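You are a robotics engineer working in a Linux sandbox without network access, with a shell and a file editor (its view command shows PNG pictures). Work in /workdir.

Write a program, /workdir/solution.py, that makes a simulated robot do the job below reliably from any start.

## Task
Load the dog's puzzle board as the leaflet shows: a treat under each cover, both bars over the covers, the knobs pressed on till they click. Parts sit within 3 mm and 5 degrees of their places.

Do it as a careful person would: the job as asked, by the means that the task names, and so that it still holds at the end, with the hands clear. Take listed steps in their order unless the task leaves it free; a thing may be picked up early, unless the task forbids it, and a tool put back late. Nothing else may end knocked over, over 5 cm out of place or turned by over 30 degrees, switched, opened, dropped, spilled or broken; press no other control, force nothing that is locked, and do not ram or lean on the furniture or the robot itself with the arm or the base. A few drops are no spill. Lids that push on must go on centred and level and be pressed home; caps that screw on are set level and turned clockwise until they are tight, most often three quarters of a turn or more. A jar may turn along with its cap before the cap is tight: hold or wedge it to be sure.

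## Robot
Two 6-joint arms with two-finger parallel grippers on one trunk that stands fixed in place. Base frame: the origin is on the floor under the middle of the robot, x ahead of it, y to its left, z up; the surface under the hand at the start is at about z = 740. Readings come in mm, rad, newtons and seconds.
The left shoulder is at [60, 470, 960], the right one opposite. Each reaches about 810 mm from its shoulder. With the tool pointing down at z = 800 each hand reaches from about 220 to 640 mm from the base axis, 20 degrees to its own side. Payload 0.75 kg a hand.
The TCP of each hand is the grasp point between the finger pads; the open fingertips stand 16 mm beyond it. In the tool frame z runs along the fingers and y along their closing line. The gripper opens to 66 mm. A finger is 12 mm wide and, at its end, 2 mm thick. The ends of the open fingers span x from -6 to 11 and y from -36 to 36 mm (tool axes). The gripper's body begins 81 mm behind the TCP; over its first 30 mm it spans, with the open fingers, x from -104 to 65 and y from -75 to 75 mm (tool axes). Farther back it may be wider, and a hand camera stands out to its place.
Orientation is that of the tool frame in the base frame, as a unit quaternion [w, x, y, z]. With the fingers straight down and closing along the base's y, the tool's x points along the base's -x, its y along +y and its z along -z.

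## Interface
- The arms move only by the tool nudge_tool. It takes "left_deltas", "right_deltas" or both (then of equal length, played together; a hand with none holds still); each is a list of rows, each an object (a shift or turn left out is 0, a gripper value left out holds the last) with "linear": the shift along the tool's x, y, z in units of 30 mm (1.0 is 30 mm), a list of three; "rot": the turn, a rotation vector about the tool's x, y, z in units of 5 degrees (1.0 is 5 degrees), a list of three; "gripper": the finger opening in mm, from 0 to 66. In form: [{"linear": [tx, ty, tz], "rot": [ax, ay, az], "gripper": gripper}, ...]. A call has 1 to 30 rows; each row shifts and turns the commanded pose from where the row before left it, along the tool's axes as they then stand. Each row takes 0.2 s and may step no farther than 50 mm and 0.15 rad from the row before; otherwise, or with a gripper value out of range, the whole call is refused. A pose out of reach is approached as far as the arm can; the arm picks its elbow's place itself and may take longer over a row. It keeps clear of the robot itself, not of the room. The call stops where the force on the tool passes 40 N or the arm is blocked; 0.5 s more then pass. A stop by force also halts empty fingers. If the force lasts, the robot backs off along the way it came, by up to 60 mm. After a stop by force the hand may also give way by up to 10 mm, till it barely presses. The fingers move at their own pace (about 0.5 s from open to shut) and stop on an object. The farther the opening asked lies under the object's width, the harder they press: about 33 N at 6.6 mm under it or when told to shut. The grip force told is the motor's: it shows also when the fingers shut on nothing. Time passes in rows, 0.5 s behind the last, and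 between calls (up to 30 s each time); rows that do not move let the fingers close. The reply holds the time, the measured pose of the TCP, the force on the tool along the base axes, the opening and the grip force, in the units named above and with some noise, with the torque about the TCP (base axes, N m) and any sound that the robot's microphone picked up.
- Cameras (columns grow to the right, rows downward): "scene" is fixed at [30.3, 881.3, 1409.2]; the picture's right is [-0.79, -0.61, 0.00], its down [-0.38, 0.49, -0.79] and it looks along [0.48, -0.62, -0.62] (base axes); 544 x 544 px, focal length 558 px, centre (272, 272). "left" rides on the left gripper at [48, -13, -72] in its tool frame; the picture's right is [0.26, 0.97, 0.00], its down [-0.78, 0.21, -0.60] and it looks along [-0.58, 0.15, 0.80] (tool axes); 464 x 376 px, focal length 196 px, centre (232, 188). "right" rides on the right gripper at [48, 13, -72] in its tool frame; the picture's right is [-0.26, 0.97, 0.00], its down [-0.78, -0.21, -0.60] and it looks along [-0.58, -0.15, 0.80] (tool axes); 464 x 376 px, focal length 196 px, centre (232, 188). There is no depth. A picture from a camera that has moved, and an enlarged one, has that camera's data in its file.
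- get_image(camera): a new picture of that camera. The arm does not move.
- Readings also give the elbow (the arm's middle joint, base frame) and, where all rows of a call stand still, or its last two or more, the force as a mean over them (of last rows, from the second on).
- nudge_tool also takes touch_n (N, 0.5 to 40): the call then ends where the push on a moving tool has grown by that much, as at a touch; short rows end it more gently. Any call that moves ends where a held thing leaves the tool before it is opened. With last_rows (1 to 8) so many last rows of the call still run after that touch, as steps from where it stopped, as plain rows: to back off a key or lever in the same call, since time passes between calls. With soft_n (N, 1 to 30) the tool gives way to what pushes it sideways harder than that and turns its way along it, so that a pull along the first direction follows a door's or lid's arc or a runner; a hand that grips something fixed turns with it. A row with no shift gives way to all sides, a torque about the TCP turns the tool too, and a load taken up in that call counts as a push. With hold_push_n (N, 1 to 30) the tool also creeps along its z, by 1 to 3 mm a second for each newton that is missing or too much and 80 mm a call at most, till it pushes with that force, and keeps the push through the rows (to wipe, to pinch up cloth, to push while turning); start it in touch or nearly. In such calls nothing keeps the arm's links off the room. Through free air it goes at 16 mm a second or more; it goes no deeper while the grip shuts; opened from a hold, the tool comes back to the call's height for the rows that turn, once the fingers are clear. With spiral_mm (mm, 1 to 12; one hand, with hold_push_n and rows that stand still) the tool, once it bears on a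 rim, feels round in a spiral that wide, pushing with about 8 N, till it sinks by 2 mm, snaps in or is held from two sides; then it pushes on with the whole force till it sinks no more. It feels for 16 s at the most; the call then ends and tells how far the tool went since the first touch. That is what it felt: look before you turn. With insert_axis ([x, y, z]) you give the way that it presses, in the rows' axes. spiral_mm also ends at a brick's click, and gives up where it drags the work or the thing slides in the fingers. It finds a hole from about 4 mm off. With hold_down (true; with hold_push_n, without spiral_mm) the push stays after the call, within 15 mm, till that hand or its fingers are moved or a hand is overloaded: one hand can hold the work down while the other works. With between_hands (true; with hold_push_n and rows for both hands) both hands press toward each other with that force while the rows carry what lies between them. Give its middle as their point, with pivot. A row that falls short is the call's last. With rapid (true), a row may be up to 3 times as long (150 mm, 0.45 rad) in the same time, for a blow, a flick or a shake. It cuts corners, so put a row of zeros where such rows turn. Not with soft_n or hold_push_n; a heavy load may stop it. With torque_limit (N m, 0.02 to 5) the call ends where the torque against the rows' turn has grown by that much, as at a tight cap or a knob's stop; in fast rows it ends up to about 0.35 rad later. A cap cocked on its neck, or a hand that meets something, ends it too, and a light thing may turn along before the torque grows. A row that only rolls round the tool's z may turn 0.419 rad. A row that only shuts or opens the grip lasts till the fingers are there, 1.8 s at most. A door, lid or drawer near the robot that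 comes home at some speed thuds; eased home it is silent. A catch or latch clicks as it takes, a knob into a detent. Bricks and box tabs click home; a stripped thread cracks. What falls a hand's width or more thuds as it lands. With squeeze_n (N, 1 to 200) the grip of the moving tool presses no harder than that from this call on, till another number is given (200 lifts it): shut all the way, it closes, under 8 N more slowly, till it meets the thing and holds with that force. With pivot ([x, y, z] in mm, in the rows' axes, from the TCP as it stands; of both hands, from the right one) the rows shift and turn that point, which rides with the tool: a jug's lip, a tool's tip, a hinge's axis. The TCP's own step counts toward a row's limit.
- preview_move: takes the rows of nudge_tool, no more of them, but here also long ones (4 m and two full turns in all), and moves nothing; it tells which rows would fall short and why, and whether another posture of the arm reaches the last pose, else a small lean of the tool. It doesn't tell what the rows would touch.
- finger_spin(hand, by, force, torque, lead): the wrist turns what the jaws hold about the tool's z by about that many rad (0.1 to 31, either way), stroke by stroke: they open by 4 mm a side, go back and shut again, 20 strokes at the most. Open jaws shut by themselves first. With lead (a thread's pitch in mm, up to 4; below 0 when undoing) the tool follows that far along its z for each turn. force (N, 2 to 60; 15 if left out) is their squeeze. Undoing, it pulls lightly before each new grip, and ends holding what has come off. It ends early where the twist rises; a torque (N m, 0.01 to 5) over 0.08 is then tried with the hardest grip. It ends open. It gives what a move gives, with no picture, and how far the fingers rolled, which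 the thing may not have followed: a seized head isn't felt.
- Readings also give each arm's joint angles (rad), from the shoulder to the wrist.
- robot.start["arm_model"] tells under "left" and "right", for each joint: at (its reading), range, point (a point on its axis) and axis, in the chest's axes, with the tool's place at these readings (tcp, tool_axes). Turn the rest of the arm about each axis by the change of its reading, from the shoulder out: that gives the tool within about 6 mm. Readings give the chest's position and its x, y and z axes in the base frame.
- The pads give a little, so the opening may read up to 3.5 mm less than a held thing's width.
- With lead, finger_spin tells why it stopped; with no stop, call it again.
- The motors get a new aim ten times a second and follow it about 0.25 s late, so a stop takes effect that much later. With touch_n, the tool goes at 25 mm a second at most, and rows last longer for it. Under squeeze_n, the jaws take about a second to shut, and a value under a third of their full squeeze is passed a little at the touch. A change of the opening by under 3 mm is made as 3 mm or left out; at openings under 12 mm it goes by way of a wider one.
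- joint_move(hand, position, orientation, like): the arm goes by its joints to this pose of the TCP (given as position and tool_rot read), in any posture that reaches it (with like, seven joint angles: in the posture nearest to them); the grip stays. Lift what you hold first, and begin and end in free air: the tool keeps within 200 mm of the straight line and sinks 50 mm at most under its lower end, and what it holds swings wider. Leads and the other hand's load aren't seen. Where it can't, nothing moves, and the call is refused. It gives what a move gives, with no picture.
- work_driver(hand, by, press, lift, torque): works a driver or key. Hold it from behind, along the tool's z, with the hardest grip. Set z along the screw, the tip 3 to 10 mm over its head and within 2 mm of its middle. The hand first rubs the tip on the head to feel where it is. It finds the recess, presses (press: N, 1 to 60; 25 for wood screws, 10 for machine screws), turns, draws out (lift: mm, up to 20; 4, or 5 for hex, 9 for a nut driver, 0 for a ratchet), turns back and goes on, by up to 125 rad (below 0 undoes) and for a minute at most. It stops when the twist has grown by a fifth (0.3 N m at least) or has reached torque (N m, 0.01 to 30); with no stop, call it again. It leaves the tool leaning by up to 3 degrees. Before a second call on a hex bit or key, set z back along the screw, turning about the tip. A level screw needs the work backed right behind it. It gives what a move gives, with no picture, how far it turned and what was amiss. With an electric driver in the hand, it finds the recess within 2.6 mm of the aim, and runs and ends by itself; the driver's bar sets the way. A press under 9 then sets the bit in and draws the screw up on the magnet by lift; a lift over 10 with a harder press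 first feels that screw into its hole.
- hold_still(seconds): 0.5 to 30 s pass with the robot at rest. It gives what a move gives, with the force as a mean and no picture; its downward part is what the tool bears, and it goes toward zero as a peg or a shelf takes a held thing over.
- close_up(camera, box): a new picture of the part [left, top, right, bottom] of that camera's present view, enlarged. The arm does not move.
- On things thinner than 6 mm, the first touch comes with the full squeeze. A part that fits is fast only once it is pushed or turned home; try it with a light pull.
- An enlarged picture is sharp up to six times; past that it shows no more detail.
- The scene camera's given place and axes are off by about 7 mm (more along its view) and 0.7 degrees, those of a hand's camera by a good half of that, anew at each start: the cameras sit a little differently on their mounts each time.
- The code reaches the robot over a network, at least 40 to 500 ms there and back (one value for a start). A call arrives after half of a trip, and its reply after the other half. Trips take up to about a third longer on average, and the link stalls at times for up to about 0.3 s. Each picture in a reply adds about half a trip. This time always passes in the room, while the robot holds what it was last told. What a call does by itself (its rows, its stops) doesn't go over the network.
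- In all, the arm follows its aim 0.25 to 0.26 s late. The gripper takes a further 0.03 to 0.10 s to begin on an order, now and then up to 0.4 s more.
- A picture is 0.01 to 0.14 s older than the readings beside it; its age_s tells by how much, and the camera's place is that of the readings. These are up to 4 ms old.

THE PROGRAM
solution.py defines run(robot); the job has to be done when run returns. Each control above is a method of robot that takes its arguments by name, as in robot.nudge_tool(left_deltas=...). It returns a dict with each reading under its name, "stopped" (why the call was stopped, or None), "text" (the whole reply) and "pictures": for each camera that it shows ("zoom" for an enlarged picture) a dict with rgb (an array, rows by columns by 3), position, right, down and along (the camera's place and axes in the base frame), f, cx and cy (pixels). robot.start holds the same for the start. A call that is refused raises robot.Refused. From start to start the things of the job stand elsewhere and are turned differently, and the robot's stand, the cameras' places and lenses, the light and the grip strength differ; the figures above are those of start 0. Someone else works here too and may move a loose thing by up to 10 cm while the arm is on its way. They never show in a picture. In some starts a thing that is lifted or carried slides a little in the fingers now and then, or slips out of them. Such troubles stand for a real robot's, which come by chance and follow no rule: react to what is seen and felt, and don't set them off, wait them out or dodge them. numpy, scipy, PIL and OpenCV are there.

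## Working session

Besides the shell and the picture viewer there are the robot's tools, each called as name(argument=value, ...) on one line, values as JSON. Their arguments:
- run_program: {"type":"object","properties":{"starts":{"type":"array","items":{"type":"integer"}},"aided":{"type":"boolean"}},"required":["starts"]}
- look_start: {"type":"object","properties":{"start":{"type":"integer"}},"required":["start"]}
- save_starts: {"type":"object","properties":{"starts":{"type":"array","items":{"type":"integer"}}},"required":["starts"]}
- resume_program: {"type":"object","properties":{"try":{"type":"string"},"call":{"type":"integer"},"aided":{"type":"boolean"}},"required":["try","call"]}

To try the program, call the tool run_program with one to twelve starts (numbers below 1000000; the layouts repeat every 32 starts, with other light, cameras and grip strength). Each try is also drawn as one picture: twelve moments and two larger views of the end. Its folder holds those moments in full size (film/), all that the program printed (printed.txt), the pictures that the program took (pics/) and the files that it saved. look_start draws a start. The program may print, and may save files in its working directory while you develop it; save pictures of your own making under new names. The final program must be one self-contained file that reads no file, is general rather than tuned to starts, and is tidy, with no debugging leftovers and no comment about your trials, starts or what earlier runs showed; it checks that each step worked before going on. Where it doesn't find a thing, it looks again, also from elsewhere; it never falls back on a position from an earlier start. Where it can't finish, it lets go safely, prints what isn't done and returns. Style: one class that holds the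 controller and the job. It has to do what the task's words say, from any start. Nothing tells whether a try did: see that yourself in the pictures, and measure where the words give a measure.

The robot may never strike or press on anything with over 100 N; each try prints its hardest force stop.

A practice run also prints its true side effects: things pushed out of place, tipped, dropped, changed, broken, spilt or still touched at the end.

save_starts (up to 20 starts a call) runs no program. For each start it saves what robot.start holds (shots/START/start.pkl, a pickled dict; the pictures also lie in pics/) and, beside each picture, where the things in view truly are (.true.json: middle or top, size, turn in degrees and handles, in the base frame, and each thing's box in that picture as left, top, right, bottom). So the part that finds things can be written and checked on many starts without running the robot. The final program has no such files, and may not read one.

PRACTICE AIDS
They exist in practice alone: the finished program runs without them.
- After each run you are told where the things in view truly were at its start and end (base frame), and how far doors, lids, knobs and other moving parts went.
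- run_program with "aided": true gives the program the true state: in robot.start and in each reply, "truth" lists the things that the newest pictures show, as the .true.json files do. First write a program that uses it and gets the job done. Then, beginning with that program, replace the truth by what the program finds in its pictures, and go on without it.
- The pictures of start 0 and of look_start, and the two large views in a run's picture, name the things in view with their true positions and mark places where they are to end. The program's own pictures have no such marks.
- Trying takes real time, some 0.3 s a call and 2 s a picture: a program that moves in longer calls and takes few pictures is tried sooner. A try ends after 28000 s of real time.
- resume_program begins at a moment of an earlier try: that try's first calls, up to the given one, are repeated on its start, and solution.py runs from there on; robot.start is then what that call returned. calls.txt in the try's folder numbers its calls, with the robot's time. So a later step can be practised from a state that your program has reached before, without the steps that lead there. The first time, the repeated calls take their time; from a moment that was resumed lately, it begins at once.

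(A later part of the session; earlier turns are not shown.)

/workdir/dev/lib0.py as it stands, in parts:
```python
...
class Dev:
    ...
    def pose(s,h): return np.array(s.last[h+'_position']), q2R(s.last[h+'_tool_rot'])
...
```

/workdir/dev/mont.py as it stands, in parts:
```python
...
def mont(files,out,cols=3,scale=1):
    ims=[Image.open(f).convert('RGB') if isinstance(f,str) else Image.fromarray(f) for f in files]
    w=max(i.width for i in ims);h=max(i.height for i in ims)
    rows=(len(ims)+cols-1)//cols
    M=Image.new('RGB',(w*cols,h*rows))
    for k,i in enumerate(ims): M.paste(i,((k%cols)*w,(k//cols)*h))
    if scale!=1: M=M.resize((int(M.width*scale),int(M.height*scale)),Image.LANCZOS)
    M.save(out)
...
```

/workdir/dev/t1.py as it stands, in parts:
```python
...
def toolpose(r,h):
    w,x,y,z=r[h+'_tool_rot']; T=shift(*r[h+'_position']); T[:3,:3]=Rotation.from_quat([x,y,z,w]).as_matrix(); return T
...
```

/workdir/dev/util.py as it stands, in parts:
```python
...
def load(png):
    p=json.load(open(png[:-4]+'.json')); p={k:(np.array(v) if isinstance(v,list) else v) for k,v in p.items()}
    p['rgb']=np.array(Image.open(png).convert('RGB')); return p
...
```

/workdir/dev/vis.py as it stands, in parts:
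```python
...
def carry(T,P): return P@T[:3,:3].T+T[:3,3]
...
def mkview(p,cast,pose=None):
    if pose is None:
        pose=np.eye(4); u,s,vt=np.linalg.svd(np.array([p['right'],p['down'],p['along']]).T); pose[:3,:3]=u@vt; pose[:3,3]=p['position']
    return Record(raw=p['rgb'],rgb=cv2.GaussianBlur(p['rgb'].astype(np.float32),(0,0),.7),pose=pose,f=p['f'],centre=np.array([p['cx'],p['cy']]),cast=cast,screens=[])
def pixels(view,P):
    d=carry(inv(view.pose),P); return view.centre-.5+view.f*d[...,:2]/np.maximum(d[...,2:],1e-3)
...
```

```bash
cd /workdir; sed -i '/matplotlib/d; /^fig,ax/d; /ax\[0,j\]/d; /^plt\./d' dev/t8.py; python dev/t8.py; python - <<'EOF'
import pickle,numpy as np
np.set_printoptions(precision=1,suppress=True,linewidth=200)
L=[l for l in pickle.load(open('/workdir/runs/007_start0/log.pkl','rb')) if 'aim' in l]
for l in L[6:40]:
    h=l['hand']; r=l['r']; print(l['tag'],h[0],'%.1f'%r['t'],(l['aim']-l['q'])*1000,r[h+'_wrist_force'],r[h+'_ft_torque'],((l['goal']-l['q0'])*1000) if 'goal' in l else '')
EOF
```

```text
007_start0 146
[[ 29.65  -9.19  85.2    4.59 -63.9    0.74]
 [  0.     2.11  14.92  -0.33  -0.17   7.45]
 [  0.01  -0.58  -4.89  -0.    -0.04  -0.  ]
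 [  0.38   0.71   1.15   0.12   1.14   0.02]]
007_start4 146
[[ 38.58  -7.26  61.05  -1.4  -64.37   1.  ]
 [  0.     0.89   7.73   0.63  -0.55  12.51]
 [ -0.    -0.02  -2.69  -0.    -0.12   0.  ]
 [  0.34   0.62   1.22   0.13   1.04   0.02]]
jm l 12.2 [ -2.3  -4.7 -18.7  -5.2   6.1  -8. ] [-7.8, 4.8, -1.2] [-0.04, -0.13, 0.0] 
glide l 13.2 [ -4.5 -48.1  -2.2  -4.2  -5.   -4. ] [-1.5, 2.0, -2.8] [-0.06, -0.12, 0.01] [ -2.3  -4.7 -18.7  -5.2   6.1  -8. ]
glide l 14.3 [ -0.5 -51.5   3.   -0.2  -5.6   1.3] [8.4, -5.8, 0.4] [0.07, 0.07, -0.05] [ -0.5  -8.1  14.8  -0.2 -12.    1. ]
jm l 17.7 [  2.2 -45.9   4.6  -6.2  -6.3   7.5] [6.4, -2.4, -0.1] [0.05, 0.08, -0.03] 
glide l 19.0 [  2.2 -42.3   0.9  -5.5  -4.9  -2.9] [5.9, -3.9, 0.5] [0.05, 0.09, -0.05] [  2.2 -45.9   4.6  -6.2  -6.3   7.5]
glide l 20.0 [ -0.8  -2.8 -13.9  -4.9  -0.8   1.8] [-5.3, 1.3, -0.5] [-0.03, -0.01, 0.0] [-1.8  6.6 -2.9 -1.4  0.8 -7.9]
glide l 21.3 [  1.6 -24.9  -6.   -4.4  -4.3  -2. ] [-2.1, 1.2, -2.4] [0.06, -0.13, 0.05] [ 3.7  0.  -1.2 -4.4  1.  -3.4]
glide l 22.4 [ -1.4 -26.    5.1  -4.8  -7.3  -2.7] [3.1, -0.9, 1.0] [-0.01, 0.09, -0.04] [-1.2 -0.8  6.8  0.5 -2.2 -1.4]
glide l 23.5 [  3.9 -45.8   3.2  -9.1  -4.8   3. ] [1.2, 0.0, -1.1] [-0.05, -0.14, 0.07] [ 0.8 -1.9  3.  -4.5 -2.  -2.1]
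glide l 24.5 [  3.8 -46.6  -1.3  -9.9  -8.8   4.3] [2.3, -0.5, -1.2] [0.08, 0.1, -0.04] [ 1.7 -0.9 -0.7 -4.4 -2.   4.5]
glide l 25.8 [  3.1  -6.8 -11.3  -3.8   2.8  -1. ] [-5.6, 2.0, -0.3] [-0.02, -0.09, 0.02] [ 5.6  1.6 -5.8 -2.1  3.4  0.8]
glide l 26.9 [  0.9 -45.4  -5.8  -0.2  -3.    1.7] [3.3, -1.6, -1.3] [-0.02, 0.13, -0.06] [-0.4 -3.5 -2.6  5.1  1.8 -2.9]
glide l 27.9 [  0.6 -25.5   4.7  -7.   -7.2   0.3] [-2.1, -0.3, -0.2] [0.01, -0.12, 0.03] [ 0.1  0.8  4.5 -4.2 -0.1  0.4]
glide l 29.0 [  0.5 -25.7   3.3  -3.6  -5.8   0.1] [4.0, -1.7, 1.6] [-0.02, 0.15, -0.04] [-0.2  0.1  1.2 -1.2 -4.3 -1.8]
glide l 30.3 [-2.5 -8.6 -9.3 -2.7  2.5 -5.5] [-5.1, 2.1, -0.6] [0.01, -0.11, 0.06] [ -6.6   3.8 -12.6  -0.4   7.  -15.9]
glide l 31.4 [ -2.5 -43.8  -9.9  -2.7  -2.2  -2. ] [4.3, -1.8, -0.9] [0.04, 0.12, -0.08] [-0.8 -3.3 -1.8 -0.2  0.4 -7. ]
glide l 32.4 [ 0.3 -6.  -9.4 -2.8 -1.5 -0.6] [-2.2, 1.5, -0.5] [0.0, 0.1, -0.02] [-0.3  1.9 -1.3 -0.2 -0.   0.7]
glide l 33.5 [ 0.4 -5.5 -4.9 -5.6  0.7 -1.3] [-2.3, 0.8, 0.3] [-0.02, 0.06, -0.01] [-0.2  1.3  0.  -0.3  0.7 -0.7]
glide l 34.8 [ 2.9 -4.5  0.6 -4.3 -4.7  3.2] [0.9, 0.2, 1.3] [0.07, 0.12, -0.02] [  2.6   6.2   7.6  -4.6 -10.   21.7]
glide l 35.9 [ -0.3  -7.2 -10.7  -0.    0.9   1.7] [-5.9, 1.2, 0.5] [-0.06, -0.1, 0.05] [-0.4  1.4 -3.   2.2  1.9  0.6]
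glide l 36.9 [ -0.1 -42.3  -8.8  -5.1   0.9   2.7] [4.3, -1.8, -0.4] [0.05, 0.06, -0.03] [-0.6 -2.1 -1.3 -1.5  2.5  1.3]
glide l 38.0 [-0.  -4.1  1.4 -7.2 -3.4  6.2] [0.5, 0.3, 1.2] [0.04, 0.09, -0.03] [-0.4  2.3  1.4 -2.7 -1.4  2.3]
glide l 39.3 [ -0.  -50.4   7.7  -8.8  -7.8   0.6] [5.3, -2.3, -0.9] [0.0, 0.01, 0.0] [ -0.4  -6.4  12.   -2.4  -4.9 -11.3]
glide l 40.4 [ -0.5 -50.8   9.1  -6.   -7.    6.4] [5.4, -1.9, -0.1] [0.06, -0.07, 0.03] [-0.4 -7.1  6.1 -2.4 -2.3  2.9]
glide l 41.4 [ -1.  -48.9   7.8  -6.3  -3.2   4.4] [5.2, -1.3, -1.2] [-0.07, -0.09, 0.06] [-0.8 -3.3  3.8  1.8 -0.1  1.5]
glide l 42.5 [  1.3 -25.2  -3.5  -2.7  -1.2  -4.4] [2.8, -1.5, 1.8] [0.04, 0.08, -0.04] [ 1.4  0.6  0.3 -3.2 -0.5  1.8]
jm l 46.1 [ -2.7  -6.1 -15.3   7.6   4.9  -6.2] [-2.3, 4.4, -1.3] [-0.07, 0.03, -0.02] 
glide l 47.2 [ -2.  -47.8 -12.3   4.2   1.8  -2.6] [-0.2, -0.7, -2.6] [-0.12, -0.01, -0.04] [ -2.7  -6.1 -15.3   7.6   4.9  -6.2]
glide l 48.2 [ -0.4  -2.8 -14.    6.4   0.6  -3.5] [-2.9, 5.4, -0.2] [0.04, 0.01, 0.01] [-0.4  1.3 -3.   3.6  0.3 -2. ]
jm l 50.1 [  2.8 -43.6   3.4  -3.1  -5.3  -6. ] [3.8, -2.9, -0.6] [0.1, 0.08, -0.03] 
glide l 51.4 [  1.4 -41.3   1.2  -0.4  -3.9  -7.3] [3.2, -3.8, -0.5] [0.09, 0.08, 0.01] [  2.8 -43.6   3.4  -3.1  -5.3  -6. ]
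glide l 52.5 [ -1.1  -5.3 -10.3   4.    0.2  -6.5] [-3.0, 2.2, -0.1] [-0.06, -0.07, 0.0] [-0.6  7.  -6.5  3.9  3.  -4.5]
jm l 54.7 [  1.4 -17.5   3.5  -2.7  -7.6   6.8] [0.7, -0.7, 0.1] [0.04, 0.09, -0.02] 
glide l 55.8 [  1.7 -55.1  -5.2  -2.8  -1.7  -0.5] [4.0, -1.3, -1.0] [0.03, 0.02, 0.0] [  1.4 -17.5   3.5  -2.7  -7.6   6.8]Traceback (most recent call last):
  File "/workdir/dev/t8.py", line 3, in <module>
    L=[l for l in pickle.load(open(f'runs/{run}/log.pkl','rb')) if 'aim' in l]
                              ~~~~^^^^^^^^^^^^^^^^^^^^^^^^^^^^
FileNotFoundError: [Errno 2] No such file or directory: 'runs/008_start4/log.pkl'
```

```bash
cd /workdir; cat > dev/t9.py <<'EOF'
exec(open('dev/t1.py').read().split('R={}')[0])
ims=[]
for s in (0,1,4,5,7,8):
    L=pickle.load(open(f'runs/007_start{s}/log.pkl','rb'))
    l=[l for l in L if l['tag']=='pic' and l['name']=='scene'][0]; v=mkview(l['pic'],np.zeros(2)); im=v.raw.copy()
    for z,col in((740,(255,0,0)),(790,(255,255,0)),(833,(0,255,255))):
        for y in range(-700,701,50):
            u=pixels(v,np.array([200,y,z])); cv2.circle(im,(int(u[0]),int(u[1])),1,col,-1)
    ims.append(im); print(v.pose[:3,3])
mont(ims,'tmp/a.png',3)
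EOF
python dev/t9.py
```

```text
[  30.3  881.3 1409.2]
[ 270.2  655.9 1618.8]
[  154.6 -1263.   1230.2]
[  44.7  548.  1719.5]
[ 246.2 -968.8 1119.8]
[ 292.3 -636.  1388.3]
```

View /workdir/tmp/a.png

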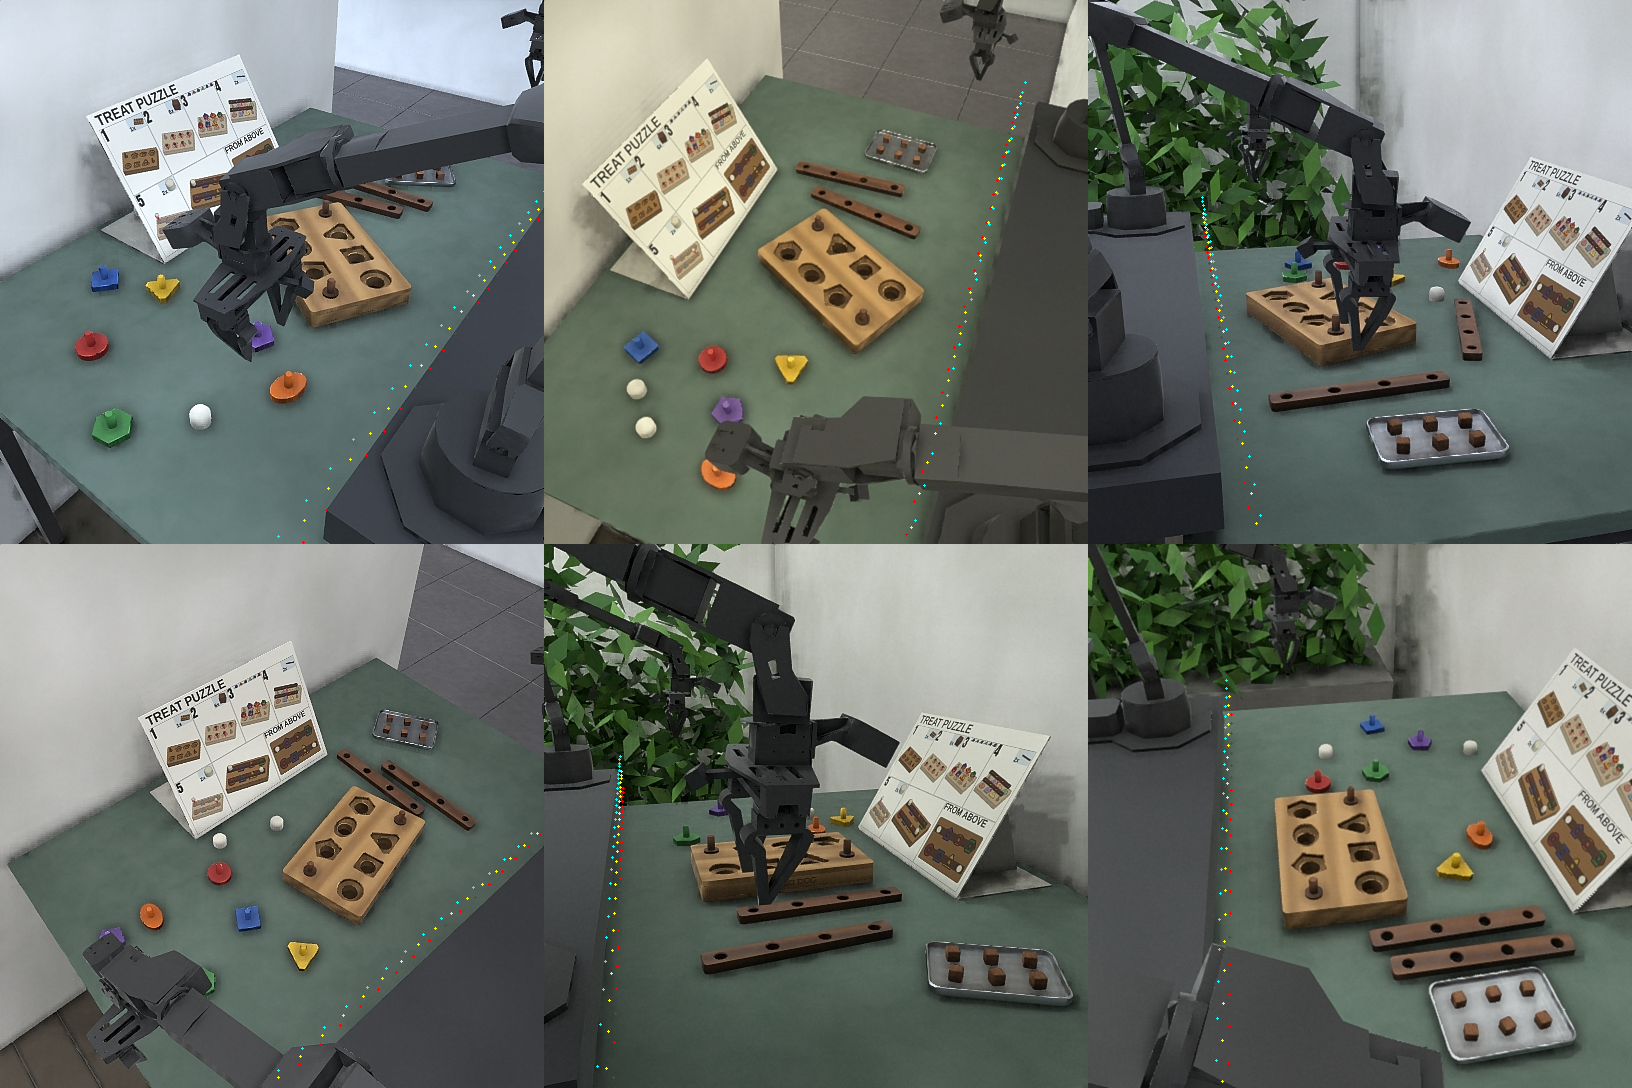

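```bash
cd /workdir; cat > dev/t9.py <<'EOF'
exec(open('dev/t1.py').read().split('R={}')[0])
ims=[]
for s in (0,5,7):
    L=pickle.load(open(f'runs/007_start{s}/log.pkl','rb'))
    l=[l for l in L if l['tag']=='pic' and l['name']=='scene'][0]; v=mkview(l['pic'],np.zeros(2)); im=np.clip((v.raw/255.)**.6*255,0,255).astype(np.uint8)
    for z,col in((740,(255,0,0)),(833,(0,255,255))):
        for y in range(-700,701,30):
            u=pixels(v,np.array([170,y,z])); cv2.circle(im,(int(u[0]),int(u[1])),1,col,-1)
    ims.append(im)
for s in (7,4):
    L=pickle.load(open(f'runs/007_start{s}/log.pkl','rb'))
    l=[l for l in L if l['tag']=='pic' and l['name']=='scene'][0]; v=mkview(l['pic'],np.zeros(2)); T=toolpose(l['r'],'right'); c=pixels(v,carry(T,np.array([0,0,-80.])))
    k=2.3; im=cv2.warpAffine(np.clip((v.raw/255.)**.6*255,0,255).astype(np.uint8),np.array([[k,0,272-k*c[0]],[0,k,272-k*c[1]]]),(544,544),flags=cv2.INTER_CUBIC)
    for x in range(-120,81,20):
        for z in range(-180,21,20):
            u=(pixels(v,carry(T,np.array([x,13,z])))-c)*k+272; cv2.circle(im,(int(u[0]),int(u[1])),1+(x==0 or z==0),(255,0,0) if x%40==0 and z%40==0 else (255,255,0),-1)
    ims.append(im)
mont(ims,'tmp/a.png',3)
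EOF
python dev/t9.py
```

```text
(no output)
```

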